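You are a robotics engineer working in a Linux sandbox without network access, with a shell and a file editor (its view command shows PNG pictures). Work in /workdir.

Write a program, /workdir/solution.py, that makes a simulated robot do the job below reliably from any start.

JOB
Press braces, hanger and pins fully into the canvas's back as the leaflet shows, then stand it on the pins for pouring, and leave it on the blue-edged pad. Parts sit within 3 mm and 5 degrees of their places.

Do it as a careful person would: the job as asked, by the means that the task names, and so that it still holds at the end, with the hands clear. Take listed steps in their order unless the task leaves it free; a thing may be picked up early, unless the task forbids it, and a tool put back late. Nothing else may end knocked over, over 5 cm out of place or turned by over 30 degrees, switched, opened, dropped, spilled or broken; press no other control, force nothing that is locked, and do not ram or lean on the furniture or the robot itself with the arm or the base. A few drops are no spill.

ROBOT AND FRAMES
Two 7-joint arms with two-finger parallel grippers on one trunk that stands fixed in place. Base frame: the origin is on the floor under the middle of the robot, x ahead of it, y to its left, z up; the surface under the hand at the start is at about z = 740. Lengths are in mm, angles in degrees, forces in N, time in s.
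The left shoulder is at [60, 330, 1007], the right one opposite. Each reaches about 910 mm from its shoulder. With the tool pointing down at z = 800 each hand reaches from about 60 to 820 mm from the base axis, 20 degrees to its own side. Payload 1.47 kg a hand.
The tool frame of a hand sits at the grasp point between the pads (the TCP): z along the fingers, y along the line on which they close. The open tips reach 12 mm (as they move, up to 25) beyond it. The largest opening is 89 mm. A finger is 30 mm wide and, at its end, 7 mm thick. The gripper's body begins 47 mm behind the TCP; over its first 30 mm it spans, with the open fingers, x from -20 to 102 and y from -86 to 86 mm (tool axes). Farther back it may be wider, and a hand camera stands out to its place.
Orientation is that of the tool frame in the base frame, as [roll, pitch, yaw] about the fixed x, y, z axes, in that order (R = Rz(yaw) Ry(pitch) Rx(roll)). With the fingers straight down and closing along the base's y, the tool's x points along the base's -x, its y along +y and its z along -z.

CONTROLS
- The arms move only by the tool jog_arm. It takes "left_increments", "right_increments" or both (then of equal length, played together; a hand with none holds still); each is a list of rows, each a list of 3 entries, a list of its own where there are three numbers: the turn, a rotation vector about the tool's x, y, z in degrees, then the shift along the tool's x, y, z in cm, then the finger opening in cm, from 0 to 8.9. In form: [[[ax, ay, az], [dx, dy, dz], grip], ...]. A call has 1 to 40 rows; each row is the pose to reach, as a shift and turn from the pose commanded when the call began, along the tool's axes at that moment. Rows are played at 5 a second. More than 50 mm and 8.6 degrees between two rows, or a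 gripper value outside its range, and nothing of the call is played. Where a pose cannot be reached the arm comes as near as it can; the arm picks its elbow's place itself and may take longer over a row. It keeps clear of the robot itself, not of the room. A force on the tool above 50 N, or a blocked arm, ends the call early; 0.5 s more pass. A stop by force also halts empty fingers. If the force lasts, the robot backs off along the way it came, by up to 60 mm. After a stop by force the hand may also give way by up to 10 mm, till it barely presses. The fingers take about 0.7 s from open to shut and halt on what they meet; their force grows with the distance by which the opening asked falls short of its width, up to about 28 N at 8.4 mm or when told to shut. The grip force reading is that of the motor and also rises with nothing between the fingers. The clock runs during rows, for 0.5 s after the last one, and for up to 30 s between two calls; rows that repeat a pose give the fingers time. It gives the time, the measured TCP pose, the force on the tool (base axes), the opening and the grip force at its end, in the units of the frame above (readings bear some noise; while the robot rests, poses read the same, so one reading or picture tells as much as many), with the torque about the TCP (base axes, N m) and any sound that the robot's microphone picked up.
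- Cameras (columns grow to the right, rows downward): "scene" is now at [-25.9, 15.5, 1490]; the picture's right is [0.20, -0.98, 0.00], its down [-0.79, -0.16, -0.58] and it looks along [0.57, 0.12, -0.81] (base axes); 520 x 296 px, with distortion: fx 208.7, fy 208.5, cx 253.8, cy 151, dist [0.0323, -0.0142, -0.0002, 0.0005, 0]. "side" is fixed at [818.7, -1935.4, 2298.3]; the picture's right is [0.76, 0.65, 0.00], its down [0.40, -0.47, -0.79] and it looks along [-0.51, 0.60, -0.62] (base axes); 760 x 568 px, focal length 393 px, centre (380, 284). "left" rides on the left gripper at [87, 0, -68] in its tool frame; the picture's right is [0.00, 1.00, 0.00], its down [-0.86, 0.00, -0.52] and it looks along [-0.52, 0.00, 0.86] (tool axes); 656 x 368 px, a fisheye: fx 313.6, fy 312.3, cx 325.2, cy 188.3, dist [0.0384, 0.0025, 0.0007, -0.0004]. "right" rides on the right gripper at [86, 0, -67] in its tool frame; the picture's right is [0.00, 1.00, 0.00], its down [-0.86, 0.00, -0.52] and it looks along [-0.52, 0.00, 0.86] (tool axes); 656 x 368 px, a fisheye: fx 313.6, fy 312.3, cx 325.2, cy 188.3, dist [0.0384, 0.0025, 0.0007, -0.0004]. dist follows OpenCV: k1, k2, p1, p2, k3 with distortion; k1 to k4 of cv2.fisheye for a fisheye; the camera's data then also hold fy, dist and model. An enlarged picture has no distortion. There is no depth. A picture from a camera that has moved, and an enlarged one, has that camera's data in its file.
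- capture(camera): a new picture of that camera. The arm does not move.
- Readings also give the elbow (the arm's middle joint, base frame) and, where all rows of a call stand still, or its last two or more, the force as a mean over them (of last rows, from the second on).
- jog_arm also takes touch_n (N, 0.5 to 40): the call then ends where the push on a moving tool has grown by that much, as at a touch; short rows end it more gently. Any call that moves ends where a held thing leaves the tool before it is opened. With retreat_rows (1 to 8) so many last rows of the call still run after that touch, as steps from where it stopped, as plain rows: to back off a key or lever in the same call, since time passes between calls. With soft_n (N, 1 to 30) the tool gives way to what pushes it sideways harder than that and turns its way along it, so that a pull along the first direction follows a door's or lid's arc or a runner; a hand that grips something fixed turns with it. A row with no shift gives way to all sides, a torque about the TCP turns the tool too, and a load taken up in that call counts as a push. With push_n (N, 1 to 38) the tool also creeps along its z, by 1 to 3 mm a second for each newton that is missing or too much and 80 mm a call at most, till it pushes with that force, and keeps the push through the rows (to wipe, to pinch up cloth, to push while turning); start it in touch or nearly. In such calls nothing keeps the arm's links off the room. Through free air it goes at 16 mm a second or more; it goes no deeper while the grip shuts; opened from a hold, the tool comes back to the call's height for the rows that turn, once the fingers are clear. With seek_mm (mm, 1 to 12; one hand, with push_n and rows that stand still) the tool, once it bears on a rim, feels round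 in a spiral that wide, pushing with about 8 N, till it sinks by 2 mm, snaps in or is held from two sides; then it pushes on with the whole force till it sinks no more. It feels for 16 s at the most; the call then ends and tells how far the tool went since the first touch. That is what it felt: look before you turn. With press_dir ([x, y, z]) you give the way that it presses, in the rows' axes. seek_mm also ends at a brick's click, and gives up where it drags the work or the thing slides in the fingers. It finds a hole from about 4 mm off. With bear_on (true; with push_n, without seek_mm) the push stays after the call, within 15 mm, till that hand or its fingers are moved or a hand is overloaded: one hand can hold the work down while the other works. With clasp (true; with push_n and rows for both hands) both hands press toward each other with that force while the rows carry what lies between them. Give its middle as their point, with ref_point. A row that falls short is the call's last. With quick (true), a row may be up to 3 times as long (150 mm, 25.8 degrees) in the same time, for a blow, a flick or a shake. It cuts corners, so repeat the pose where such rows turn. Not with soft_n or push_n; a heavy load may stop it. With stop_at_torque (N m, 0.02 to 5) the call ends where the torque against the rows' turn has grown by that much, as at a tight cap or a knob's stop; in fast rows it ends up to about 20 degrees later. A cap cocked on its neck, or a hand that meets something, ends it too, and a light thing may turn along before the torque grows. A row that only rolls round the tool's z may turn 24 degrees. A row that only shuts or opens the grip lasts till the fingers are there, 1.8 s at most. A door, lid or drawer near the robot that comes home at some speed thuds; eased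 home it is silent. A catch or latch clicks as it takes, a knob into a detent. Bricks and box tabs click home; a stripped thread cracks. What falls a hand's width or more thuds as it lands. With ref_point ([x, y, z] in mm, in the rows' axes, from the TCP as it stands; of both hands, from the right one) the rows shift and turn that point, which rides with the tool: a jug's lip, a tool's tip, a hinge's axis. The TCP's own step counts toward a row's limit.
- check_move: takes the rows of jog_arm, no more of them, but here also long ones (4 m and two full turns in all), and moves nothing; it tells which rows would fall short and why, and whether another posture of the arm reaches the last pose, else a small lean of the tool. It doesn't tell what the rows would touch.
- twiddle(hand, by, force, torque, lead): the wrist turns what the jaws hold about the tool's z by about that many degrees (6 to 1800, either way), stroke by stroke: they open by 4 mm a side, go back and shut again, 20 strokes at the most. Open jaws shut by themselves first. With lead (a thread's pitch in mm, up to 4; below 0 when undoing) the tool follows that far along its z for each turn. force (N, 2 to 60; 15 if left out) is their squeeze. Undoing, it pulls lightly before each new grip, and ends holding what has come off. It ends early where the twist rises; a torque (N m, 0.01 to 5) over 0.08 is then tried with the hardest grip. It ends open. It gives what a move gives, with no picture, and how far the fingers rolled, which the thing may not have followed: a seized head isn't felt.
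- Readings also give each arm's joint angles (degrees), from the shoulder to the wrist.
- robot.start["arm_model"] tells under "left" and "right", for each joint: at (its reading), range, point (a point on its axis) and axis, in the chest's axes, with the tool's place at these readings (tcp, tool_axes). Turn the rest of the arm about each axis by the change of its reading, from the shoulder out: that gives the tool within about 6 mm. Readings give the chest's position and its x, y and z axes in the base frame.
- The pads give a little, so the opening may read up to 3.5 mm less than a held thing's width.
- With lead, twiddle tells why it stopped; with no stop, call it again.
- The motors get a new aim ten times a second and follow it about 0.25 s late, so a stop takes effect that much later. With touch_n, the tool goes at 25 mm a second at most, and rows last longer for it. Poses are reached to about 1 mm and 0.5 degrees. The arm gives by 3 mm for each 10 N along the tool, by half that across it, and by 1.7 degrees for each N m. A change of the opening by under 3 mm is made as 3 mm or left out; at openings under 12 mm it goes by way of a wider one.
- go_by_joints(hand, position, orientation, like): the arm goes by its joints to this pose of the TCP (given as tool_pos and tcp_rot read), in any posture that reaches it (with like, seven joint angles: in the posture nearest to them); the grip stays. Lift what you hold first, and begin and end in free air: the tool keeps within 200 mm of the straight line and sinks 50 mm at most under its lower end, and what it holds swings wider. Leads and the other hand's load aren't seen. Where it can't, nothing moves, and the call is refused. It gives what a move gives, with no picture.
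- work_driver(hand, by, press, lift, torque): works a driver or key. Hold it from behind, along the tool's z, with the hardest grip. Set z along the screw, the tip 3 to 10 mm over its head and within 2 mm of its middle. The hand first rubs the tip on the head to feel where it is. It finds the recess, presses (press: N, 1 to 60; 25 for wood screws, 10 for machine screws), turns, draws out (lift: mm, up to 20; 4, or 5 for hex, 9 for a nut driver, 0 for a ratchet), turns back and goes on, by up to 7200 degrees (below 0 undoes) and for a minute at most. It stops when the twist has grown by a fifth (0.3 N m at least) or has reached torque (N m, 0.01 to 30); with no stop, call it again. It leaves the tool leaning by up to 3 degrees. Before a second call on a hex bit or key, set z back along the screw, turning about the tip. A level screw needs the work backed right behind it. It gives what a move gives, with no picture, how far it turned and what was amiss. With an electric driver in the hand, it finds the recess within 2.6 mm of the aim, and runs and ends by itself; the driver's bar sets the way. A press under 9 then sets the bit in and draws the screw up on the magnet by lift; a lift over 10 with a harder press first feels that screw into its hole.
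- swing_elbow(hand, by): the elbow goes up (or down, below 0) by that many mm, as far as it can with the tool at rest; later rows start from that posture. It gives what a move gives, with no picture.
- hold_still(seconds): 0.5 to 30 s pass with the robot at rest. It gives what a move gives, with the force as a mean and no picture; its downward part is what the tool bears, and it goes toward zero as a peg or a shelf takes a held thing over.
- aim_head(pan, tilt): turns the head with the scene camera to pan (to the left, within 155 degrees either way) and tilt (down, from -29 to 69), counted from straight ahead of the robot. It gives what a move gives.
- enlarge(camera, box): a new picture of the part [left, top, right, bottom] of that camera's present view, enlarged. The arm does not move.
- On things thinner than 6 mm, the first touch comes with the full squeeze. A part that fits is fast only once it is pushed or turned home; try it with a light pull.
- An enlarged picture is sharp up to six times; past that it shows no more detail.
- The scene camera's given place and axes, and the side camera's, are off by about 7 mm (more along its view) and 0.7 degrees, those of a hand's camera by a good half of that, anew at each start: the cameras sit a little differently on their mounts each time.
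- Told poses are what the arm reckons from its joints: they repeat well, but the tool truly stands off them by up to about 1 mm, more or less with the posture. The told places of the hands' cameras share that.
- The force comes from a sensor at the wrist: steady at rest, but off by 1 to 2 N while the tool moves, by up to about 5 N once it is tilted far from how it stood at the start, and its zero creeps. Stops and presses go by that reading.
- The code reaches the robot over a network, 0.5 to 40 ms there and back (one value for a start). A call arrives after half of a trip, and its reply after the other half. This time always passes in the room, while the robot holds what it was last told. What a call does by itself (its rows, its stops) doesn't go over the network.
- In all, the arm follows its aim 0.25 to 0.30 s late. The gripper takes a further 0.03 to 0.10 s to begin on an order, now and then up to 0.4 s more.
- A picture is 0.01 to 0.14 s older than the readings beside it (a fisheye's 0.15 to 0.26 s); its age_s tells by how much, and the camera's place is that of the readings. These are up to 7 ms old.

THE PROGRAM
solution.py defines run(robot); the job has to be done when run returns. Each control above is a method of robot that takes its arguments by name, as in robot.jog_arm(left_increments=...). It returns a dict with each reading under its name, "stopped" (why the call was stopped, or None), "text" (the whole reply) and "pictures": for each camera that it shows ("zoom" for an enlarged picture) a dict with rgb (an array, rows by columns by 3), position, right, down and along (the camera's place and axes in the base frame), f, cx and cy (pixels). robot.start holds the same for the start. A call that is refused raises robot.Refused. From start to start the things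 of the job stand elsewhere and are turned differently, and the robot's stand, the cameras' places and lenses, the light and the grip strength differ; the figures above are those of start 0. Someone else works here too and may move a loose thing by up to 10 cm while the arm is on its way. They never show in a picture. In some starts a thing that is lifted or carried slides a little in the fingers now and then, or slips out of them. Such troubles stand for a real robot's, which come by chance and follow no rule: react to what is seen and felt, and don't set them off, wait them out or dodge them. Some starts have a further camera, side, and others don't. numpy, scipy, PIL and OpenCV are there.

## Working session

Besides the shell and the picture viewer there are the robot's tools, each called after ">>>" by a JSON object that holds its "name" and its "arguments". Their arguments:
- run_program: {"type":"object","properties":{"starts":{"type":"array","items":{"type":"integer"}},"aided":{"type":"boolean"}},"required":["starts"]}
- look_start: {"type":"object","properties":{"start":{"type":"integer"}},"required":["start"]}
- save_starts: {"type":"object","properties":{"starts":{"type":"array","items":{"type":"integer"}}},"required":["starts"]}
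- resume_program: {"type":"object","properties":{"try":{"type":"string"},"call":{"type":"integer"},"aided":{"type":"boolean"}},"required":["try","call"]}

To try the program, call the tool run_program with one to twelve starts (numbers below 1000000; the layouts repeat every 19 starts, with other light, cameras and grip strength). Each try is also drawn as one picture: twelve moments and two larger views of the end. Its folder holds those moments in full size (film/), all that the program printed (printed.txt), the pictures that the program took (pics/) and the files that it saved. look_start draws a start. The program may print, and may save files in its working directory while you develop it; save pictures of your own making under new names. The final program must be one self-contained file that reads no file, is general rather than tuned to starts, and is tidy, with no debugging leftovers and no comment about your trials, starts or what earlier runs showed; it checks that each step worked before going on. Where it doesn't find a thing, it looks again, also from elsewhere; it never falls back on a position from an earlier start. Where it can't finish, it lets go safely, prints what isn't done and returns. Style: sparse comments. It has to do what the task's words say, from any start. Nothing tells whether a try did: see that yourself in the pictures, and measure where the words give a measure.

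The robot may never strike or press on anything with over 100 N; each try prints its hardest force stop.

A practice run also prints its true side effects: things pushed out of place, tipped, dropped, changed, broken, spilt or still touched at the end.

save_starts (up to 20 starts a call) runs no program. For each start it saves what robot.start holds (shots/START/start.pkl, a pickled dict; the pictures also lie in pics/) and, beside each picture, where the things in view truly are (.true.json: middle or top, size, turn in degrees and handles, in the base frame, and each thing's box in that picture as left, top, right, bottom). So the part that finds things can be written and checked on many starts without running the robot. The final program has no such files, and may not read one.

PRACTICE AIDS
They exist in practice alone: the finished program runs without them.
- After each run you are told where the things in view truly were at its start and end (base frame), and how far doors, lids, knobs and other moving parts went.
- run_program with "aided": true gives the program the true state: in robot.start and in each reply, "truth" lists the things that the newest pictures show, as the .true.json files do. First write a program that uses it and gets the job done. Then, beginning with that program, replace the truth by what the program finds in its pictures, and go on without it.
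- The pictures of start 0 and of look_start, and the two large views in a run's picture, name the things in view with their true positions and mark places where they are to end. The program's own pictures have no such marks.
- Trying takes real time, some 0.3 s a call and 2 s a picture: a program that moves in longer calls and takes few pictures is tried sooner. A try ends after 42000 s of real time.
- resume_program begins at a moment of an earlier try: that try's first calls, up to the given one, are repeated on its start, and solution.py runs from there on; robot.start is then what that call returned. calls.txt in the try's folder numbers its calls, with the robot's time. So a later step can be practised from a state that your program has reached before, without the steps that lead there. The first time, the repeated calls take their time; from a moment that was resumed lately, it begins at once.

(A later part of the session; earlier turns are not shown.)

```bash
cd /workdir; cat src/j_pins.py
```

```text
def head_grips(pin):
    """Pinches on a pin's head from which it can be set upright: (pose in the pin's frame, width, cost)."""
    down = -pin.R[2]
    if down[2] > 0.85:
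        return []
    if down[2] < -0.85:
        rolls = [(a, 0) for a in range(0, 360, 20)]
    else:
        rolls = [(bearing(down) + a, abs(a) / 6) for a in (0, 8, -8, 16, -16)]
    return [(pinch(Z * HEAD_MIDDLE, tool_axes(roll, slant), HEAD, depth) @ Pose((-ahead, 0, 0)), HEAD, cost + extra + (slant < 60))
            for roll, cost in rolls for slant in (65, 55) for ahead, depth, extra in ((6, 7, 0), (9, 5.5, 1.5))]


def held_by(grip):
    """A pin's pose in a hand that pinches its head, with the pin's y on the line on which the fingers close."""
    return grip.inv() @ flat(0, 0, 0, bearing(grip.R[:, 1]) + 90)


def any_grips(pin):
    """Grips that are good enough to lay a pin elsewhere: across its head, or from its head to its point."""
    toward, length = bearing(pin.R[:, 2]), PIN_HEIGHT + NEEDLE
    kinds = [(a + b, HEAD_MIDDLE, HEAD, depth, 10, abs(b) / 10 + (7 - depth) / 3)
             for a in (0, 180) for b in (0, 18, -18) for depth in (7, 4)]
    kinds += [(a + b, 1.5, FLANGE, depth, 5, 2 + abs(b) / 10 + (7 - depth) / 3) for a in (0, 180) for b in (0, 18, -18) for depth in (7, 3)]
    leans = ((0, 0), (0, 1), (0, -1), (20, 0.8), (-20, -0.8))
    if abs(pin.R[2, 2]) < 0.17:
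        kinds += [(a + b, PIN_HEIGHT - length / 2, length, 7, 8, 2 + abs(b) / 4) for a in (90, -90) for b in (0, 8, -8)]
    if pin.R[2, 2] < -0.85:
        kinds, leans = [(a, 2, FLANGE, 8, 0, 0) for a in range(0, 360, 30)], ((30, 0), (-30, 0))
    grips = []
    for azimuth, middle, width, depth, reach, cost in kinds:
        for lean, offset in leans:
            pose = pinch(pin(Z * middle), tool_axes(toward + azimuth, lean), width, depth) @ Pose((offset * reach, 0, 0))
            grips.append((pin.inv() @ pose, width, cost + abs(offset) / 2 + abs(lean) / 10))
    return grips


@contextmanager
def block_held(bench, hand, pin):
    """Bears down on the block beside a pin that sticks in it, where that best keeps the block from tipping."""
    block = bench.things['block'].pose
    poses, costs, socket = [], [], block.inv()(pin.p)[:2]
    for spot in product(range(-40, 41, 10), range(-75, 76, 10)):
        leverage = np.max(np.abs(spot - socket) / (BLOCK[:2] - np.sign(spot - socket) * spot))
        place = block((*spot, BLOCK[2]))
        for a, lean, spin in product((0, 35, -35), (0, 15, 30), (0, 50, -50, 100, -100)):
            poses.append(pinch(place + lean / 4 * Z, tool_axes(bearing(place - hand.shoulder) + a, lean) @ turn(Z, spin), 0, 0))
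            costs.append(6 * leverage + lean / 30)
    balls = np.vstack([finger_balls(0), body_balls(0)])
    room = ball_room(balls, poses, [Box(Pose(pin.p + 120 * Z), np.array([1, 1, 120]))])
    costs += np.maximum(0, 45 - room) / 8 + 99 * (ball_room(balls, poses, bench.boxes(but='block')) < 5)
    best = np.argsort(costs)[:1200:6]
    ways = [[poses[k] @ Pose(-60 * Z), poses[k]] for k in best]
    hand.other.park()
    hand.grip(0)
    pose = ways[hand.begin(ways, [costs[k] + bench.worn(poses[k]) / 2 for k in best])][1]
    dbg('hold block', pose, block.inv()(pose(tip(0) * Z)), socket)  #DBG
    bench.tried.append(pose)
    hand.go(pose @ Pose(-18 * Z), pose.moved(12 * Z), speed=80)
    hand.feel(pose.moved(-12 * Z), 3)
    for force in (15, 30):
        hand.push(force, [hand.pose] * 10, soft_n=1)
    bench.things.update({'holder %d' % k: box for k, box in enumerate(hand.limbs())})
    try:
        yield
    finally:
        bench.forget('holder')
        hand.ease_off()
    hand.go(hand.pose @ Pose(-70 * Z))
    hand.park()


def grip_pin(bench, hand, name, pin, grip, width):
    """Grips a pin, starting from well above the grip; tells its pose in the hand."""
    pictures = []
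    hand.grip(width + 9)
    for height in (70, 30):
        hand.go((pin @ grip).moved(height * Z))
        pictures.append(hand.look(pin_middle(pin), 36))
    seen, share = fit_pin(pictures, pin, (4, 4, 4, 6, 6, 0.01))
    dbg('take pin', pin_middle(pin), pin_middle(seen), pin.apart(seen), share, 'width', width, pin @ grip, seen(PIN_RIMS)[:, 2].min())  #DBG
    if share < 0.3 or norm(pin_middle(seen) - pin_middle(pin)) > 12:
        raise Trouble('the pin is not where it was')
    hovering, sight = seen(PIN_RIMS)[:, 2].min() - TABLE, pin_middle(seen) - pictures[0].camera.p
    if hovering < 3:
        seen = seen.moved(-sight * hovering / sight[2])
    pose = seen @ grip
    pinch_at(hand, pose.moved(Z * max(0, TABLE + 1 - lowest_finger(pose, width))), width, 'pin')
    del bench.things[name]
    return hand.pose.inv() @ seen


def clings(hand, lift, lightest):
    """Lifts the held pin; tells whether a heavier thing comes with it."""
    hand.go(hand.pose.moved(lift * Z), speed=50)
    hand.wait()
    dbg('lifted', hand.force[2] - lightest)  #DBG
    return hand.force[2] < lightest


def take_pin(bench, hand, *choice):
    hand.wait()
    unloaded = hand.force[2]
    held = grip_pin(bench, hand, *choice)
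    if clings(hand, 35, unloaded - 1.5):
        raise Trouble('something clings to the pin')
    return held


def sticks_in_block(bench, pin):
    point = np.append(pin(-Z * NEEDLE)[:2], TABLE + BLOCK[2])
    return pin.R[2, 2] > 0.75 and 'block' in bench.things and box_distance(bench.things['block'], point) < -4


def draw_out(bench, pin):
    """Pulls steadily at a pin that sticks in the block, and lays it on the table if it comes."""
    hand = bench.right
    with block_held(bench, hand.other, pin):
        choice = approach(bench, hand, grips_on(bench, pin, head_grips))
        if not choice:
            raise Trouble('the pin in the block cannot be reached')
        grip_pin(bench, hand, *choice)
        start = hand.pose.p[2]
        for _ in range(14):
            hand.push(17, [hand.pose] * 40, Z)
            dbg('pull', hand.pose, hand.force, hand.other.force, hand.gap)  #DBG
            if hand.pose.p[2] > start + 25:
                break
        else:
            hand.push(1, [hand.pose] * 10, Z)
            return hand.release(50)
    return put_aside(bench, hand, held_pin(hand, held_by(choice[2]))(PIN_RIMS), (-86, 86))


def see_pins(bench):
    """Looks about until all pins are accounted for."""
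    loose = len(PIN_HOLES) - sum(name.startswith('pin') for name in bench.fitted)
    if not any(len(bench.pins) >= loose for _ in bench.see_small_parts()) and not bench.pins:
        raise Trouble('no loose pin was found')


def grips_on(bench, pin, kind):
    return [('loose pin %d' % bench.pins.index(pin), pin, *grip) for grip in kind(pin)]


def pin_grips(bench, kind):
    """Grips on the loose pins; any that lie on the canvas come first."""
    astray = [pin for pin in bench.pins if bench.over_canvas(pin_middle(pin), 20)]
    return [option for pin in astray or bench.pins for option in grips_on(bench, pin, kind)]


def move_pin(bench):
    """Lays one of the loose pins where there is room to grip it, or at least draws it out of its corner."""
    options = pin_grips(bench, any_grips)
    for hand in (bench.right, bench.left):
        choice = approach(bench, bench.use(hand), options)
        if choice:
            pitches = (65, -65) if choice[1].R[2, 2] < -0.85 else (0,)
            return put_aside(bench, hand, take_pin(bench, hand, *choice)(PIN_RIMS), pitches)
    name, pin = options[0][:2]
    return drag_clear(bench, name, [max(pin(PIN_RIMS), key=lambda point: point[2])])


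def pick_pin(bench):
    """Takes a pin in the right hand so that it can be set upright; tells its pose there."""
    for _ in range(5):
        stuck = [pin for pin in bench.pins if sticks_in_block(bench, pin)]
        choice = not stuck and approach(bench, bench.use(bench.right), pin_grips(bench, head_grips))
        if choice:
            take_pin(bench, bench.right, *choice)
            return held_by(choice[2])
        if stuck:
            draw_out(bench, stuck[0])
        else:
            move_pin(bench)
        see_pins(bench)
    raise Trouble('no pin could be picked up')


def held_pin(hand, held):
    """Looks at the pin in the hand, which shows all but its place along its axis; tells its pose there."""
    picture = hand.look(hand.pose(pin_middle(held)), 30)
    starts = [hand.pose @ held.swung(turn(Y, a), held(Z * HEAD_MIDDLE)) for a in (0, 9, -9, 18, -18, 30, -30, 45, -45)]
    seen, share = max((fit_pin([picture], s, (4, 0.7, 0.01, 1.5, 8, 0.01), 200) for s in starts), key=lambda fit: fit[1])
    dbg('held pin', held, hand.pose.inv() @ seen, share, hand.gap)  #DBG
    if share < 0.5:
        raise Trouble('the pin has shifted in the fingers')
    return hand.pose.inv() @ seen


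def hole_ways(bench, hole, held):
    """Ways to bring a held pin home, each from where the camera sees the hole."""
    seats = [flat(*bench.canvas(hole), a) for a in range(0, 360, 15)]
    return [[seat @ Pose((-88, 0, NEEDLE + 32)) @ held.inv(), seat @ held.inv()] for seat in seats]


def lay_pin(bench, hole):
    hand, usual = bench.right, pinch(Z * HEAD_MIDDLE, tool_axes(0, 55), HEAD, 0).inv()
    if not hand.plan(hole_ways(bench, hole, usual)):
        lay_out_canvas(bench, 180)
    see_pins(bench)
    if any(norm(pin.p - bench.canvas(hole) - 5 * Z) < 8 and pin.R[2, 2] > 0.97 for pin in bench.pins):
        return bench.put_pins([])
    held = pick_pin(bench)

    def height():
        return (hand.pose @ held).p[2] - BACK

    for _ in range(6):
        held = held_pin(hand, held)
        ways = hole_ways(bench, hole, held)
        hand.begin(ways, [bench.exposure(way[0].p) for way in ways])
        picture = hand.look(bench.canvas(hole), 90)
        held = held_pin(hand, held)
        hide_pin(picture, hand.pose @ held, 1.3)
        if not bench.check_holes(picture, [hole]):
            bench.see_canvas(hand)
            continue
        goal, unloaded = flat(*bench.canvas(hole), (hand.pose @ held).yaw) @ held.inv(), hand.force[2]
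        hand.go(goal.moved((NEEDLE + 25) * Z), goal.moved((NEEDLE + 9) * Z), speed=80)
        hand.settle(goal.moved((NEEDLE + 9) * Z), 2)
        hand.feel(goal.moved(-3 * Z), 3)
        touched = height()
        dbg('lay', height(), hand.force, goal.inv() @ hand.pose)  #DBG
        if not 7.2 < touched < 13:
            held = held @ Pose((NEEDLE - touched) * Z)
            hand.go(hand.pose.moved(20 * Z), speed=50)
            continue
        if touched > 10:
            wiggle(hand, bench.canvas(hole), 2, 1.8)
            dbg('wiggled', height(), hand.force)  #DBG
        for force, rows in ((8, 8), (12, 8), (1, 5)):
            hand.push(force, [hand.pose] * rows, soft_n=1)
            dbg('pushed', height(), hand.force, goal.inv() @ hand.pose)  #DBG
        held = held_pin(hand, held)
        pin = hand.pose @ held
        dbg('set', pin.inv()(bench.canvas(hole)), np.degrees(np.arccos(pin.R[2, 2])))  #DBG
        if height() < touched - 2 and pin.R[2, 2] > 0.98 and norm(pin.inv()(bench.canvas(hole))[:2]) < 3:
            return hand.release(45)
        pushed = hand.pose
        if clings(hand, 20, unloaded - 1):
            hand.feel(pushed.moved(2 * Z))
            return hand.release(45)
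    raise Trouble('the pin did not go into its hole')


def fit_corner(bench, number):
    hole = PIN_HOLES[number]
    fit(bench, 'pin %d' % number, lambda: lay_pin(bench, hole), [hole + Z * PIN_HEIGHT] * 2,
        Box(Pose(hole + Z * PIN_HEIGHT / 2), np.array([HEAD, HEAD, PIN_HEIGHT]) / 2))
```

```bash
cd /workdir; cat src/g_press.py; cat src/l_run.py; cat dev/trace.py
```

```text
def lowest_finger(pose, gap):
    balls = finger_balls(gap)
    return (pose(balls[:, :3])[:, 2] - balls[:, 3]).min()


def cramped(bench, pose, gap, name):
    """The cost of bringing the open fingers down to a pose round the named thing; high where they would touch."""
    room = finger_room([pose.moved(z * Z) for z in (0, 8, 18)], gap, bench.boxes(but=(name, 'canvas cloth'))).min()
    return max(0, 6 - room) / 2 if room > 1 and lowest_finger(pose, gap) > TABLE + 0.5 else 99


def approach(bench, hand, options):
    """Brings the hand over the cheapest grip that it has room for and can reach; tells that option.

    An option is the thing's name and pose, the grip in its frame, the width gripped and a cost.
    """
    options = [(cost + crowding + bench.worn(pose @ grip), (name, pose, grip, width)) for name, pose, grip, width, cost in options
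               for crowding in [cramped(bench, pose @ grip, width + 9, name)] if crowding < 20]
    options.sort(key=lambda option: option[0])
    for batch in (options[:25], options[25:200]):
        ways = [[(pose @ grip).moved(z * Z) for z in (70, 0)] for _, (_, pose, grip, _) in batch]
        found = batch and hand.plan(ways, [cost for cost, _ in batch], batch[0][1][3] + 9)
        if found:
            bench.tried.append(ways[found.number][1])
            hand.travel(ways[found.number][0], found.posture)
            return batch[found.number][1]
    return None


def pinch_at(hand, pose, width, name):
    """Lowers the open fingers round a thing and shuts them on it."""
    def put_back():
        hand.begin([[pose.moved(45 * Z)]])
        hand.feel(pose, 4)

    hand.go(pose.moved(20 * Z))
    hand.settle(pose.moved(20 * Z), 1)
    if hand.feel(pose, 4) > 2.5:
        raise Trouble('the fingers met something over the ' + name)
    hand.take(name, width, put_back)


def put_aside(bench, hand, points, pitches=(0,)):
    """Lays a small thing, whose outermost points are given in the tool's frame, on a free spot that is easy to reach.

    The hand is turned by one of the pitches about the line on which it closes.
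    """
    spots = bench.pad([(x, y, 0) for x in range(-150, 121, 15) for y in range(-440, 100, 15)])
    room = np.min([box_distance(box, spots + 10 * Z) for box in bench.boxes()], 0)
    cost = np.maximum(0, 75 - room) / 8 + np.abs(np.linalg.norm((spots - bench.right.shoulder)[:, :2], axis=1) - 470) / 60
    options = [(k, a, pitch) for k in np.argsort(cost)[:36:6] for a in (0, 50, -50, 100, -100) for pitch in pitches]
    poses = []
    for k, a, pitch in options:
        R = turn(Z, a) @ hand.pose.R @ turn(Y, pitch)
        thing = points @ R.T
        poses.append(Pose(spots[k] - np.append(thing.mean(0)[:2], thing[:, 2].min()), R))
    pose = poses[hand.begin([[p.moved(50 * Z), p] for p in poses], [cost[k] + abs(a) / 100 for k, a, _ in options])]
    hand.go(pose.moved(15 * Z))
    hand.feel(pose.moved(0.5 * Z), 3)
    hand.release(50)


def fingertips_at(place, azimuth, lean):
    """The pose of a shut hand that bears on a place from above."""
    return Pose(place, tool_axes(azimuth, lean)) @ Pose((13 * np.sign(lean), 0, -tip(0) - 2 * np.tan(np.radians(abs(lean)))))


def drag_clear(bench, name, spots):
    """Draws a thing that the fingers have no room to grip into the open, by bearing lightly on a spot on its top."""
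    boxes, thing = bench.boxes(but=(name, 'canvas cloth')), bench.things[name]
    outline = thing.pose(along_edges(rectangle(*thing.half[:2]), 10)[0])
    way = max((28 * heading(a) for a in range(0, 360, 15)),
              key=lambda way: np.minimum(np.min([box_distance(box, outline + way) for box in boxes], 0), 25).mean())
    poses = [(fingertips_at(spot, a, lean), lean / 8) for spot in spots for a in range(0, 360, 30) for lean in (0, 15)]
    costs = [cost + bench.worn(pose) + max(0, 3 - finger_room([pose, pose.moved(way)], 0, boxes).min()) for pose, cost in poses]
    ways = [[pose.moved(45 * Z), pose, pose.moved(way)] for pose, _ in poses]
    hand = min((bench.left, bench.right), key=lambda hand: norm(hand.shoulder - thing.pose.p))
    bench.use(hand).grip(0)
    above, pose, _ = ways[hand.begin(ways, costs, skip=(name,))]
    bench.tried.append(pose)
    dbg('drag', name, pose, way)  #DBG
    hand.go(pose.moved(12 * Z))
    hand.feel(pose.moved(-4 * Z), 2)
    hand.push(2.5, [hand.pose.moved(share * way) for share in np.linspace(0, 1, 15)])
    hand.go(above.moved(way), speed=80)


def bring_fingertips(bench, place, skip):
    """Brings a shut hand over a place, as upright as can be; tells the hand, its azimuth and its lean."""
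    for leans in ((0,), (5, 10), (16, 24)):
        options = [(a, lean) for lean in leans for a in (0, -40, 40, -80, 80)]
        for hand in sorted((bench.left, bench.right), key=lambda h: norm(h.pose.p - place) + 2 * norm(h.shoulder - place)):
            out = bearing(place - hand.shoulder)
            poses = [fingertips_at(place, out + a, lean) for a, lean in options]
            found = hand.plan([[pose.moved(40 * Z), pose.moved(-12 * Z)] for pose in poses],
                              [lean / 4 + abs(a) / 200 for a, lean in options], 0, skip)
            if found:
                bench.use(hand).travel(poses[found.number].moved(40 * Z), found.posture)
                return hand, out + options[found.number][0], options[found.number][1]
    raise Trouble('no hand reaches the place to press')


def press(bench, spot, name):
    """Presses on a spot, given in the canvas's frame, ever harder until the part snaps home; tells how proud it stands."""
    for _ in range(3):
        hand, azimuth, lean = bring_fingertips(bench, bench.canvas(spot), ('canvas', 'fitted ' + name))
        hand.grip(0)
        if bench.check_canvas(hand.look(bench.canvas(spot), 130)):
            break
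        bench.see_canvas(hand)
    else:
        raise Trouble('the canvas is not where it was')
    pose = fingertips_at(bench.canvas(spot), azimuth, lean)
    hand.go(pose.moved(15 * Z))
    if hand.move(pose.moved(-5 * Z), speed=20, touch_n=4):
        dbg('press', hand.side, lean, name, spot, hand.pose.p[2] - pose.p[2])  #DBG
        for force in (12, 20, 26, 32, 38, 38):
            if force == 12 or not bench.snaps:
                hand.push(force, [hand.pose] * 10, soft_n=1)
                dbg('   ', force, hand.force, hand.pose.p - pose.p, bench.snaps)  #DBG
    proud = hand.pose.p[2] - pose.p[2]
    hand.ease_off()
    hand.go(pose.moved(40 * Z))
    return proud


def fit(bench, name, lay, spots, box):
    """Lays a part in its seat, unless it lies there already, and presses it until it is heard to snap home."""
    if name not in bench.fitted and not bench.snaps:
        lay()
    bench.fitted[name] = box
    bench.put_canvas(bench.canvas)
    for spot in spots:
        proud = press(bench, spot, name)
        if bench.snaps:
            return
        if proud < -3.5:
            break
    del bench.fitted[name]
    bench.put_canvas(bench.canvas)
    raise Trouble('the %s did not snap home' % name)


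def wiggle(hand, part, force, radius, twist=0.0):
    """Bears down lightly while the held part goes round a widening spiral, so that it drops into its seat."""
    here = hand.pose
    angles, radii = 0.8 * np.arange(39), np.linspace(0.3, 1, 39)
    hand.push(force, [here.swung(turn(Z, twist * r * np.sin(1.7 * a)), part).moved(radius * r * heading(np.degrees(a)))
                      for a, r in zip(angles, radii)] + [here])


PREPARING = [('finding the canvas', Bench.survey),
             ('measuring the left camera', lambda bench: bench.calibrate(bench.left)),
             ('finding the pad', Bench.see_pad),
             ('measuring the right camera', lambda bench: bench.calibrate(bench.right)),
             ('finding the small parts', see_hanger),
             ('finding the braces', lambda bench: [bench.see_brace(brace) for brace in (SHORT, LONG)]),
             ('laying out the canvas', lay_out_canvas)]
FITTING = [('fitting the long brace', lambda bench: fit_brace(bench, LONG)),
           ('fitting the short brace', lambda bench: fit_brace(bench, SHORT)),
           ('fitting the hanger', fit_hanger),
           ('fitting the first pin', lambda bench: fit_corner(bench, 2)),
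           ('fitting the second pin', lambda bench: fit_corner(bench, 0)),
           ('fitting the third pin', lambda bench: fit_corner(bench, 1)),
           ('fitting the fourth pin', lambda bench: fit_corner(bench, 3))]
STEPS = PREPARING + FITTING + [('standing the canvas on its pins', turn_over)]


def accomplish(bench, name, step):
    bench.readings['snaps'] = 0
    for attempt in range(10):
        try:
            if attempt and (name, step) in FITTING:
                lay_out_canvas(bench, leeway=60 if attempt < 3 else 15)
            step(bench)
            state(bench)  #DBG
            return True
        except (Trouble, bench.robot.Refused) as trouble:
            print('While %s: %s.' % (name, trouble))
            dbg('TROUBLE', name, trouble, 'call', bench.robot.n)  #DBG
            for hand in sorted((bench.left, bench.right), key=lambda hand: bool(hand.load)):
                hand.let_go()
    return False


def run(robot):
    bench = Bench(robot)
    first = restore(bench) if 'RESUMED' in globals() else 0  #DBG
    for k, (name, step) in enumerate(STEPS):
        if k < first: continue  #DBG
        bench.step = k + 1  #DBG
        if not accomplish(bench, name, step):
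            print('Not done: %s.' % ', '.join(name for name, _ in STEPS[k:]))
            break
    else:
        print('The canvas stands on its pins on the pad.')
    for hand in (bench.left, bench.right):
        with suppress(Trouble, robot.Refused):
            hand.park()

import time as _time, pickle as _pickle
np.set_printoptions(suppress=True, linewidth=200, precision=2)
_LOG=[]
def dbg(*a):
    s=' '.join(('%.2f'%x if isinstance(x,(float,np.floating)) else str(x)) for x in a)
    with open('log.txt','a') as f: f.write(s+'\n')
class Traced:
    def __init__(s,r): s.r=r; s.start=r.start; s.Refused=r.Refused; s.n=0; s.truth=r.start.get('truth'); s.fix()
    def fix(s):
        pics=s.start.get('pictures') or {}
        if 'left' in pics and 'right' in pics and s.start.get('clock',0)<1: return
        s.start=dict(s.start); s.start.update(s.r.hold_still(seconds=0.5))
        s.start['pictures']={k:s.r.capture(camera=k)['pictures'][k] for k in('left','right')}
        s.n=globals().get('RESUMED',0)+3
    def __getattr__(s,name):
        def f(**k):
            try: r=getattr(s.r,name)(**k)
            except s.Refused as e:
                dbg('   REFUSED',name,str(e)[:200],{a:np.round(b).tolist() for a,b in k.items() if a in('position','orientation','like')}); raise
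            s.n+=1
            if r.get('truth'): s.truth=r['truth']
            if name in('jog_arm','go_by_joints'):
                side=k.get('hand') or ('left' if 'left_increments' in k else 'right')
                o={a:b for a,b in k.items() if a not in('left_increments','right_increments','hand','position','orientation','like')}
                extra=[l for l in r['text'].split('\n') if not l.startswith(('left_','right_','clock','chest','head pan','left joints','right joints','stops so far','stopped'))]
                dbg('  #%d %.0fs %s %s'%(s.n,r['clock'],name[:3],side[0]),r[side+'_tool_pos'],r[side+'_tcp_rot'],'F',r[side+'_force'],'g',r[side+'_finger_gap'],'q',np.round(r[side+'_joint angles']).astype(int).tolist(),o or '',(r['stopped'] or '')[:110],' | '.join(extra)[:300])
            elif name in('enlarge','capture'):
                dbg('  #%d pic'%s.n,k)
                for p in r['pictures'].values(): cv2.imwrite('p%04d.jpg'%s.n,np.asarray(p['rgb'])[:,:,::-1],[1,93]) if False else None
            return r
        return f
def true(robot,name):
    return [{k:t[k] for k in('centre','top','yaw','tilt') if k in t} for t in robot.truth or [] if t['name']==name]
def state(b):
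    P=lambda p:'Pose(%s,%s)'%(p.p.tolist(),p.R.tolist())
    B=lambda d:'{'+','.join('%r:Box(%s,np.array(%s))'%(k,P(v.pose),list(map(float,v.half))) for k,v in d.items())+'}'
    with open('state%d.py'%b.robot.n,'w') as f:
        f.write('RESUMED=%d\n'%b.robot.n); f.write('def restore(b):\n b.pad=%s\n b.things.update(%s)\n b.fitted.update(%s)\n b.put_canvas(%s)\n b.left.correction=%s\n b.right.correction=%s\n for h in (b.left,b.right): h.opening=0 if h.read("gripper_force")>5 else min(h.gap,OPEN)\n return %d\n'%(P(b.pad),B(b.things),B(b.fitted),P(b.canvas),P(b.left.correction),P(b.right.correction),getattr(b,'step',0)))
    dbg('STATE',b.robot.n,getattr(b,'step',0),'clock',b.readings['clock'])
```

```bash
cd /workdir; cat src/c_arm.py
```

```text
class Chain:
    """An arm's kinematics, for many postures at once."""

    def __init__(self, model, chest):
        self.rest, self.range = np.array(model['at']), np.array(model['range'])
        self.points = chest(model['point'])
        self.axes = np.array([unit(chest.R @ a) for a in model['axis']])
        self.tool = chest @ Pose(model['tcp'], np.array(model['tool_axes']).T)
        self.cross = np.array([np.cross(np.eye(3), a) for a in self.axes])

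    def forward(self, q):
        a = np.radians(q - self.rest)[..., None, None]
        R, t = np.tile(np.eye(3), (len(q), 1, 1)), np.zeros((len(q), 3))
        points, axes = np.empty((2, len(q), 7, 3))
        for j, K in enumerate(self.cross):
            points[:, j], axes[:, j] = R @ self.points[j] + t, R @ self.axes[j]
            R = R @ (np.eye(3) + np.sin(a[:, j]) * K + (1 - np.cos(a[:, j])) * (K @ K))
            t = points[:, j] - R @ self.points[j]
        return R @ self.tool.p + t, R @ self.tool.R, points, axes

    def use(self, q):
        return (q - self.range.mean(1)) / (np.ptp(self.range, axis=1) / 2)

    def solve(self, p, R, q, rounds):
        for k in range(rounds + 1):
            p_now, R_now, points, axes = self.forward(q)
            miss = np.hstack([(p - p_now) / 300, Rotation.from_matrix(R @ R_now.transpose(0, 2, 1)).as_rotvec()])
            if k == rounds:
                return q, 300 * np.linalg.norm(miss, axis=1)
            Jt = np.concatenate([np.cross(axes, p_now[:, None] - points) / 300, axes], 2)
            J, u = Jt.transpose(0, 2, 1), self.use(q)
            ease = -(np.array([0, 0, 0.25, 0, 0.08, 0, 0]) * u + 0.3 * u ** 7)[..., None] * (k < rounds - 5)
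            step = (ease + Jt @ np.linalg.solve(J @ Jt + 1e-3 * np.eye(6), miss[..., None] - J @ ease))[..., 0]
            step *= np.minimum(1, 0.4 / (np.abs(step).max(1, keepdims=True) + 1e-9))
            q = np.clip(q + np.degrees(step), self.range[:, 0] + 8, self.range[:, 1] - 8)

    def strain(self, q):
        u = self.use(q)
        elbow = np.maximum(0, np.abs(q[:, 3] - 104) - 48) / 12
        return 3 * (u ** 8).sum(1) + 2 * u[:, 2] ** 2 + 0.5 * u[:, 4] ** 2 + elbow ** 2


OPEN = 89.0
MOUNT = Pose((86.5, 0, -67.5), np.array([[0, 1, 0], [-0.8566, 0, -0.516], [-0.516, 0, 0.8566]]).T)


def tip(gap):
    """How far the fingertips reach beyond the TCP."""
    return float(np.sqrt(54.7 ** 2 - (gap / 2 - 9.5) ** 2)) - 30.0


@lru_cache(maxsize=64)
def finger_balls(gap):
    g, t = gap / 2, tip(gap)
    balls = [(x, g + 3.5, t - z, 3.5) for x in (-11.5, -4, 4, 11.5) for z in (3.5, 10)]
    balls += [(x, g + 6.3, t - z, 6.3) for x in (-9, 0, 9) for z in (19, 30, 42)]
    return np.array([(x, s * y, z, r) for x, y, z, r in balls for s in (1, -1)])


def body_balls(gap):
    balls = [(0, gap / 2 + 14, tip(gap) - 50, 14), (0, 49 + 0.3 * gap, -48 - 0.2 * gap, 12), (0, 27, -64, 26),
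             (0, 20, -95, 33), (0, 14, -130, 38), (-46, 10, -92, 16), (-46, 10, -110, 16), (90, 5, -83, 19),
             (55, 0, -110, 8), (0, 10, -165, 42), (0, 0, -205, 45)]
    return np.array([(x, s * y, z, r) for x, y, z, r in balls for s in (1, -1)])


def placed(balls, p, R):
    return p[:, None] + balls[:, :3] @ R.transpose(0, 2, 1)


def clearance(points, radii, boxes):
    least = (points[..., 2] - TABLE - radii).min(-1)
    for box in boxes:
        least = np.minimum(least, (box_distance(box, points) - radii).min(-1))
    return least


def ball_room(balls, poses, boxes):
    """How far balls that ride on the tool stay from the boxes at each pose."""
    points = placed(balls, np.array([t.p for t in poses]), np.array([t.R for t in poses]))
    return np.min([np.full(len(poses), 99.0)] + [(box_distance(b, points) - balls[:, 3]).min(1) for b in boxes], 0)


def finger_room(poses, gap, boxes):
    return ball_room(finger_balls(gap), poses, boxes)


def gripper_boxes(pose, gap):
    parts = (((0, 0, -10), (16, gap / 2 + 14, 35)), ((0, 0, -130), (45, 65, 90)), ((75, 0, -88), (32, 22, 26)))
    return [Box(pose @ Pose(middle), np.array(half)) for middle, half in parts]


def chosen(things, skip=()):
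    """The boxes of all things but those whose names begin in one of these ways."""
    return [box for name, box in things.items() if not name.startswith(skip)]


Load = namedtuple('Load', 'name width put_back')
Plan = namedtuple('Plan', 'number posture cost')


class Hand:
    def __init__(self, robot, side, things, readings):
        self.robot, self.side, self.things, self.readings = robot, side, things, readings
        self.sign = 1 if side == 'left' else -1
        start = robot.start
        self.chain = Chain(start['arm_model'][side], Pose(start['chest position'], np.array(start['chest axes']).T))
        self.shoulder = self.chain.points[0]
        self.lens = start['pictures'][side]
        self.correction = Pose()
        self.opening = min(self.gap, OPEN)
        self.settled = True
        self.other = self.load = None
        self.refused = []
        self.rest = Pose(self.shoulder + (240, self.sign * 170, 0), tool_axes(self.sign * 35))
        things[side + ' column'] = Box(Pose(self.shoulder - 100 * Z), np.array([70, 70, 170]))

    def read(self, name):
        return np.array(self.readings[self.side + '_' + name], float)

    @property
    def pose(self):
        return Pose(self.read('tool_pos'), Rotation.from_euler('xyz', self.read('tcp_rot'), degrees=True).as_matrix())

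    @property
    def joints(self):
        return self.read('joint angles')

    @property
    def gap(self):
        return float(self.read('finger_gap'))

    @property
    def force(self):
        return self.read('force')

    @property
    def mount(self):
        return MOUNT @ self.correction

    @property
    def level(self):
        """The height at which the hand travels; things are carried low."""
        return TABLE + (95 if self.load else 130)

    def call(self, name, **arguments):
        reply = getattr(self.robot, name)(**arguments)
        self.readings.update(reply)
        self.settled = name == 'hold_still'
        self.readings['snaps'] += 'snap' in str(reply.get('heard'))
        if self.load and (self.gap < self.load.width - 4 or 'left the tool' in str(reply['stopped'])):
            load, self.load = self.load, None
            self.wait(1.5)
            self.load = load._replace(width=self.gap) if self.holding else None
            raise Trouble('the %s slipped in the fingers' % load.name)
        return reply

    def wait(self, seconds=0.5):
        return self.call('hold_still', seconds=seconds)

    def rows(self, poses, gaps, **options):
        here = self.pose.inv()
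        steps = [here @ pose for pose in poses]
        rows = [[turn_vector(s.R).tolist(), (s.p / 10).tolist(), float(np.clip(g, 0, OPEN)) / 10]
                for s, g in zip(steps, gaps)]
        self.opening = gaps[-1]
        return self.call('jog_arm', **{self.side + '_increments': rows}, **options)

    def move(self, *poses, gap=None, speed=200.0, spin=35.0, **options):
        """Along straight lines through the poses; speeds per second. Tells why it was stopped, if it was."""
        path, last = [], self.pose
        for pose in poses:
            length, angle = last.apart(pose)
            n = max(1, int(np.ceil(5 * max(length / speed, angle / spin))))
            path += [last.toward(pose, (k + 1) / n) for k in range(n)]
            last = pose
        gap = self.opening if gap is None else gap
        calls = -(-len(path) // 40)
        size = -(-len(path) // calls)
        for k in range(0, len(path), size):
            part = path[k:k + size]
            stopped = self.rows(part, [gap] * len(part), **options)['stopped']
            if stopped:
                return stopped
            if self.pose.apart(part[-1])[0] > 1.5:
                self.wait()
        return None

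    def go(self, *poses, **options):
        """A move through free air that has to arrive."""
        stopped = self.move(*poses, **options)
        if not stopped and self.pose.apart(poses[-1])[0] > 2.5:
            stopped = self.move(poses[-1], **options)
        length, angle = self.pose.apart(poses[-1])
        if stopped or length > 5 or angle > 3:
            raise Trouble('the %s hand did not get to its place (%s)' % (self.side, stopped or 'out of reach'))

    def settle(self, pose, tries=3):
        """Closes in on a pose as finely as the arm can."""
        for _ in range(tries):
            length, angle = self.pose.apart(pose)
            if length < 0.35 and angle < 0.2:
                return
            self.move(pose)

    def feel(self, pose, force=6.0):
        """Slowly toward a pose, until something is touched; tells how far short it stopped."""
        self.move(pose, speed=25, spin=10, touch_n=force)
        return norm(pose.p - self.pose.p)

    def push(self, force, poses, way=-Z, **options):
        """Bears along a way with a force while passing the poses."""
        return self.rows(poses, [self.opening] * len(poses), push_n=force, press_dir=(way @ self.pose.R).tolist(), **options)

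    def ease_off(self):
        """Takes back the way by which the arm has given under a downward push."""
        self.shift((0.6 * max(0, self.force[2]) + 3) * (Z + 0.35 * heading(bearing(self.pose.p - self.shoulder))), speed=60)

    def shift(self, by, **options):
        return self.move(self.pose.moved(by), **options)

    def grip(self, gap, slowly=False):
        n = int(np.clip(abs(gap - self.gap) / 3, 1, 25)) if slowly else 1
        gaps = list(np.linspace(self.gap, gap, n + 1)[1:]) + [gap] * 2
        self.load = None
        self.rows([self.pose] * len(gaps), gaps)

    def take(self, name, width, put_back):
        """Shuts the fingers on a thing, and notes how to put it back if the step fails."""
        self.grip(0, slowly=True)
        if abs(self.gap - width) > 3.5:
            raise Trouble('the %s was missed' % name)
        self.load = Load(name, self.gap, put_back)

    def release(self, lift):
        self.grip(min(OPEN, self.gap + 13), slowly=True)
        self.go(self.pose.moved(lift * Z), speed=80)

    def let_go(self):
        """Sets down whatever the hand holds and draws it back."""
        try:
            if self.load:
                self.load.put_back()
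        except Trouble:
            self.load = None
            if self.holding:
                self.feel(Pose(np.append(self.pose.p[:2], TABLE + 20), self.pose.R), 4)
        if self.holding:
            self.grip(min(OPEN, self.gap + 13), slowly=True)
        if not self.parked:
            self.move(self.pose @ Pose(-50 * Z), speed=80)
            self.rise()

    @property
    def holding(self):
        return self.opening == 0 and self.gap > 3

    def clear_view(self):
        if not self.holding and self.gap < OPEN - 3:
            self.grip(OPEN)

    def room(self, q, gap, boxes, fingers=False):
        """The least distance of hand and forearm from the table and the boxes, for each posture."""
        p, R, joints, _ = self.chain.forward(q)
        balls = np.vstack([body_balls(gap), finger_balls(gap)]) if fingers else body_balls(gap)
        forearm = np.stack([joints[:, 4] + s * (joints[:, 3] - joints[:, 4]) for s in (0, 0.25, 0.5, 1)], 1)
        return clearance(np.hstack([placed(balls, p, R), forearm]), np.append(balls[:, 3], [55] * 4), boxes)

    def limbs(self):
        """Boxes round the gripper, the wrist, the forearm and the upper arm."""
        joints = self.chain.forward(self.joints[None])[2][0]
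        boxes = gripper_boxes(self.pose, self.gap)
        for a, b in ((joints[3], joints[4]), (joints[0], joints[2])):
            along = unit(b - a)
            aside = unit(np.cross(along, Z + 1e-3 * X))
            pose = Pose((a + b) / 2, np.array([along, aside, np.cross(along, aside)]).T)
            boxes.append(Box(pose, np.array([norm(b - a) / 2 + 50, 50, 50])))
        return boxes

    def near_refused(self, q):
        return np.any([np.abs(q - posture).max(1) < 15 for posture in self.refused] + [np.zeros(len(q))], 0)

    def plan(self, ways, costs=None, gap=None, skip=(), fingers=False, avoid=()):
        """The best of several ways, each a list of poses to pass, with the posture to begin it in; None if there is none."""
        costs = np.zeros(len(ways)) if costs is None else np.array(costs, float)
        gap = self.opening if gap is None else gap
        boxes = chosen(self.things, skip) + list(avoid)
        seeds = []
        for way in ways:
            out = -self.sign * bearing(way[0].p - self.shoulder)
            seeds += [self.joints] + [(out, 30, 0, 100, a, b, c) for a, b in ((0, 50), (0, -40), (90, 60), (-90, 60))
                                      for c in (-100, 100)]
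        each = len(seeds) // len(ways)
        which, q = np.repeat(np.arange(len(ways)), each), np.array(seeds, float)
        worst, first = np.zeros(len(q)), q
        for k in range(len(ways[0])):
            p, R = np.array([w[k].p for w in ways])[which], np.array([w[k].R for w in ways])[which]
            before = q
            q, miss = self.chain.solve(p, R, q, 16 if k else 30)
            room = self.room(q, gap, boxes, fingers)
            worst = np.maximum(worst, self.chain.strain(q) + np.maximum(0, 20 - room) / 6 + 3 * self.near_refused(q))
            good = (miss < 2) & (room > 2) & (q[:, 3] > 36) & (q[:, 3] < 170)
            if k:
                good &= np.abs(q - before).max(1) < 30 + (np.array([w[k - 1].apart(w[k]) for w in ways]) @ (0.2, 1.5))[which]
            if not good.any():
                return None
            which, q, worst, first = which[good], q[good], worst[good], (first if k else q)[good]
        total = worst + costs[which] + np.abs(first - self.joints).max(1) / (80 if self.load else 200)
        return Plan(int(which[total.argmin()]), first[total.argmin()], total.min())

    def leg(self, q, halvings=3):
        """To a nearby posture; a leg that is refused is halved, and in the end jogged."""
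        pose = Pose(*(a[0] for a in self.chain.forward(q[None])[:2]))
        try:
            stopped = self.call('go_by_joints', hand=self.side, position=pose.p.tolist(), like=q.tolist(),
                                orientation=Rotation.from_matrix(pose.R).as_euler('xyz', degrees=True).tolist())['stopped']
        except self.robot.Refused:
            if halvings:
                return self.leg((self.joints + q) / 2, halvings - 1) and self.leg(q, halvings - 1)
            stopped = self.move(pose)
            if not stopped and np.abs(self.joints - q).max() > 20:
                self.refused.append(q)
                return False
        if stopped:
            raise Trouble('the %s arm was stopped on its way' % self.side)
        return True

    def by_joints(self, q):
        """Along a straight line of the joints, in short legs so that the tool keeps to the foreseen path."""
        legs = int(np.ceil(np.max(np.abs(q - self.joints) / (45, 45, 60, 60, 70, 60, 150))))
        return all(self.leg(posture) for posture in np.linspace(self.joints, q, legs + 1)[1:])

    def crowding(self, *postures):
        """By how much a route through the postures comes nearer to things than it should."""
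        q = np.vstack([np.linspace(a, b, 20) for a, b in zip(postures, postures[1:])])
        room = self.room(q, self.opening, chosen(self.things) + self.other.limbs(), fingers=True)
        gone = np.append(0, np.linalg.norm(np.diff(self.chain.forward(q)[0], axis=0), axis=1).cumsum())
        wanted = np.minimum(45, np.minimum(room[0] + 0.15 * gone, room[-1] + 0.15 * (gone[-1] - gone)) - 3)
        if room.min() < min(8, room[0] - 4, room[-1] - 4):
            return np.inf
        return max(0, (wanted - room).max()) + 25 * self.near_refused(q).any()

    def raised(self, q, height):
        p, R = self.chain.forward(q[None])[:2]
        for back in (0, 30, 60, 100):
            aim = p + Z * max(0, height - p[0, 2]) - back * heading(bearing(p[0] - self.shoulder))
            high, miss = self.chain.solve(aim, R, q[None], 16)
            if miss[0] < 2:
                return high[0], Pose(aim[0], R[0])
        return q, Pose(p[0], R[0])

    def rise(self):
        if self.pose.p[2] < self.level - 5:
            self.move(self.raised(self.joints, self.level)[1])

    def routes(self, q):
        """Postures to pass on the way to another, the plainest routes first."""
        start, (above, goal) = self.joints, self.raised(q, self.level)
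        if self.load:
            line, straight = np.linspace(start, above, 6)[1:-1], np.linspace(self.pose.p, goal.p, 6)[1:-1]
            for height in (0, 25, 50):
                low, miss = self.chain.solve(straight + height * Z, self.chain.forward(line)[1], line, 16)
                if miss.max() < 2 and np.abs(low - line).max() < 45:
                    yield [*low, above]
        yield [above]
        for height in (70, 170, 290):
            yield [self.raised(start, self.level + height)[0], self.raised(q, self.level + height)[0]]
        chance = np.random.default_rng(0)
        for spread in np.linspace(10, 45, 150):
            via = start + chance.uniform(0, 0.7) * (above - start) + chance.normal(0, spread, 7)
            yield [np.clip(via, self.chain.range[:, 0] + 25, self.chain.range[:, 1] - 25), above]

    def travel(self, pose, q):
        """To a pose in free air, in the planned posture."""
        if np.abs(q - self.joints).max() < 25 and not self.crowding(self.joints, q):
            return self.go(pose)
        for _ in range(4):
            self.rise()
            least, best = np.inf, None
            for route in self.routes(q):
                crowding = self.crowding(self.joints, *route, q)
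                if crowding < least:
                    least, best = crowding, route
                if not crowding:
                    break
            if least: dbg('crowded route', least)  #DBG
            if best is None:
                self.refused.append(q)
                break
            if all(self.by_joints(posture) for posture in best):
                return self.go(pose)
        raise Trouble('the %s arm finds no way' % self.side)

    def begin(self, ways, costs=None, **options):
        """Plans, and travels to the first pose of the best way; tells that way's number."""
        found = self.plan(ways, costs, **options)
        if found is None:
            raise Trouble('the %s hand cannot reach there' % self.side)
        self.travel(ways[found.number][0], found.posture)
        return found.number

    @property
    def parked(self):
        return self.pose.apart(self.rest)[0] < 20

    def park(self):
        if not self.parked:
            self.begin([[self.rest]])

    def viewpoint(self, target, distance, azimuth, slant=0.0, off=0.0):
        """The tool pose whose camera sees the target from a distance, slanting toward the azimuth from straight down.

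        off turns the camera further, so that the target lies that far from the picture's middle, away from the fingers.
        """
        R = tool_axes(azimuth, 31.06 + slant - off)
        sight = turn(Z, azimuth) @ turn(Y, -slant) @ -Z
        return Pose(target - distance * sight - R @ self.mount.p, R)

    def visit(self, target, distance, slants=(0, 15, 30, 45), off=10.0):
        """Brings the camera over the target, as nearly straight above it as can be."""
        out = bearing(target - self.shoulder)
        options = [(a, s) for a in (0, -30, 30, -60, 60, -100, 100) for s in slants]
        self.begin([[self.viewpoint(target, distance, out + a, s, off)] for a, s in options],
                   [abs(a) / 100 + abs(s - slants[0]) / 5 for a, s in options], fingers=True)

    def look(self, points, margin=0.0):
        """An enlarged picture of the points and a margin round them, with the fingers marked as hidden."""
        if not self.settled:
            self.wait()
        q = (self.pose @ self.mount).inv()(np.atleast_2d(points))
        r = np.hypot(q[:, 0], q[:, 1]) + 1e-9
        angle = np.arctan2(r, q[:, 2])
        lens = self.lens
        uv = q[:, :2] * (lens['f'] * angle * (1 + lens['dist'][0] * angle ** 2) / r)[:, None] + (lens['cx'], lens['cy'])
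        spare = lens['f'] * margin / np.linalg.norm(q, axis=1).min()
        size = np.array(lens['rgb'].shape[1::-1])
        low, high = np.clip(uv.min(0) - spare, (60, 0), size - 60), np.clip(uv.max(0) + spare, 60, size - (60, 0))
        half = np.minimum(np.maximum((high - low) / 2, 52), size / 2)
        middle = np.clip((low + high) / 2, half, size - half)
        box = np.round(np.concatenate([middle - half, middle + half])).astype(int).tolist()
        data = self.robot.enlarge(camera=self.side, box=box)['pictures']['zoom']
        picture = Picture(dict(data, position=self.pose(MOUNT.p)), self.correction)
        self.hide_fingers(picture)
        return picture

    def hide_fingers(self, picture):
        g, t = self.gap / 2, tip(self.gap)
        e = 1.5 if norm(self.correction.p) else 7.0
        for s in (1, -1):
            for ys, zs in (((g - e, g + 7 + e), (t + e, t - 15)), ((g - e, g + 13 + e), (t - 12 + e, t - 45)),
                           ((min(g, 8) - e, g + 45), (t - 38 + e, -75))):
                picture.hide(self.pose([(x, s * y, z) for x in (-16 - e, 16 + e) for y in ys for z in zs]))
```

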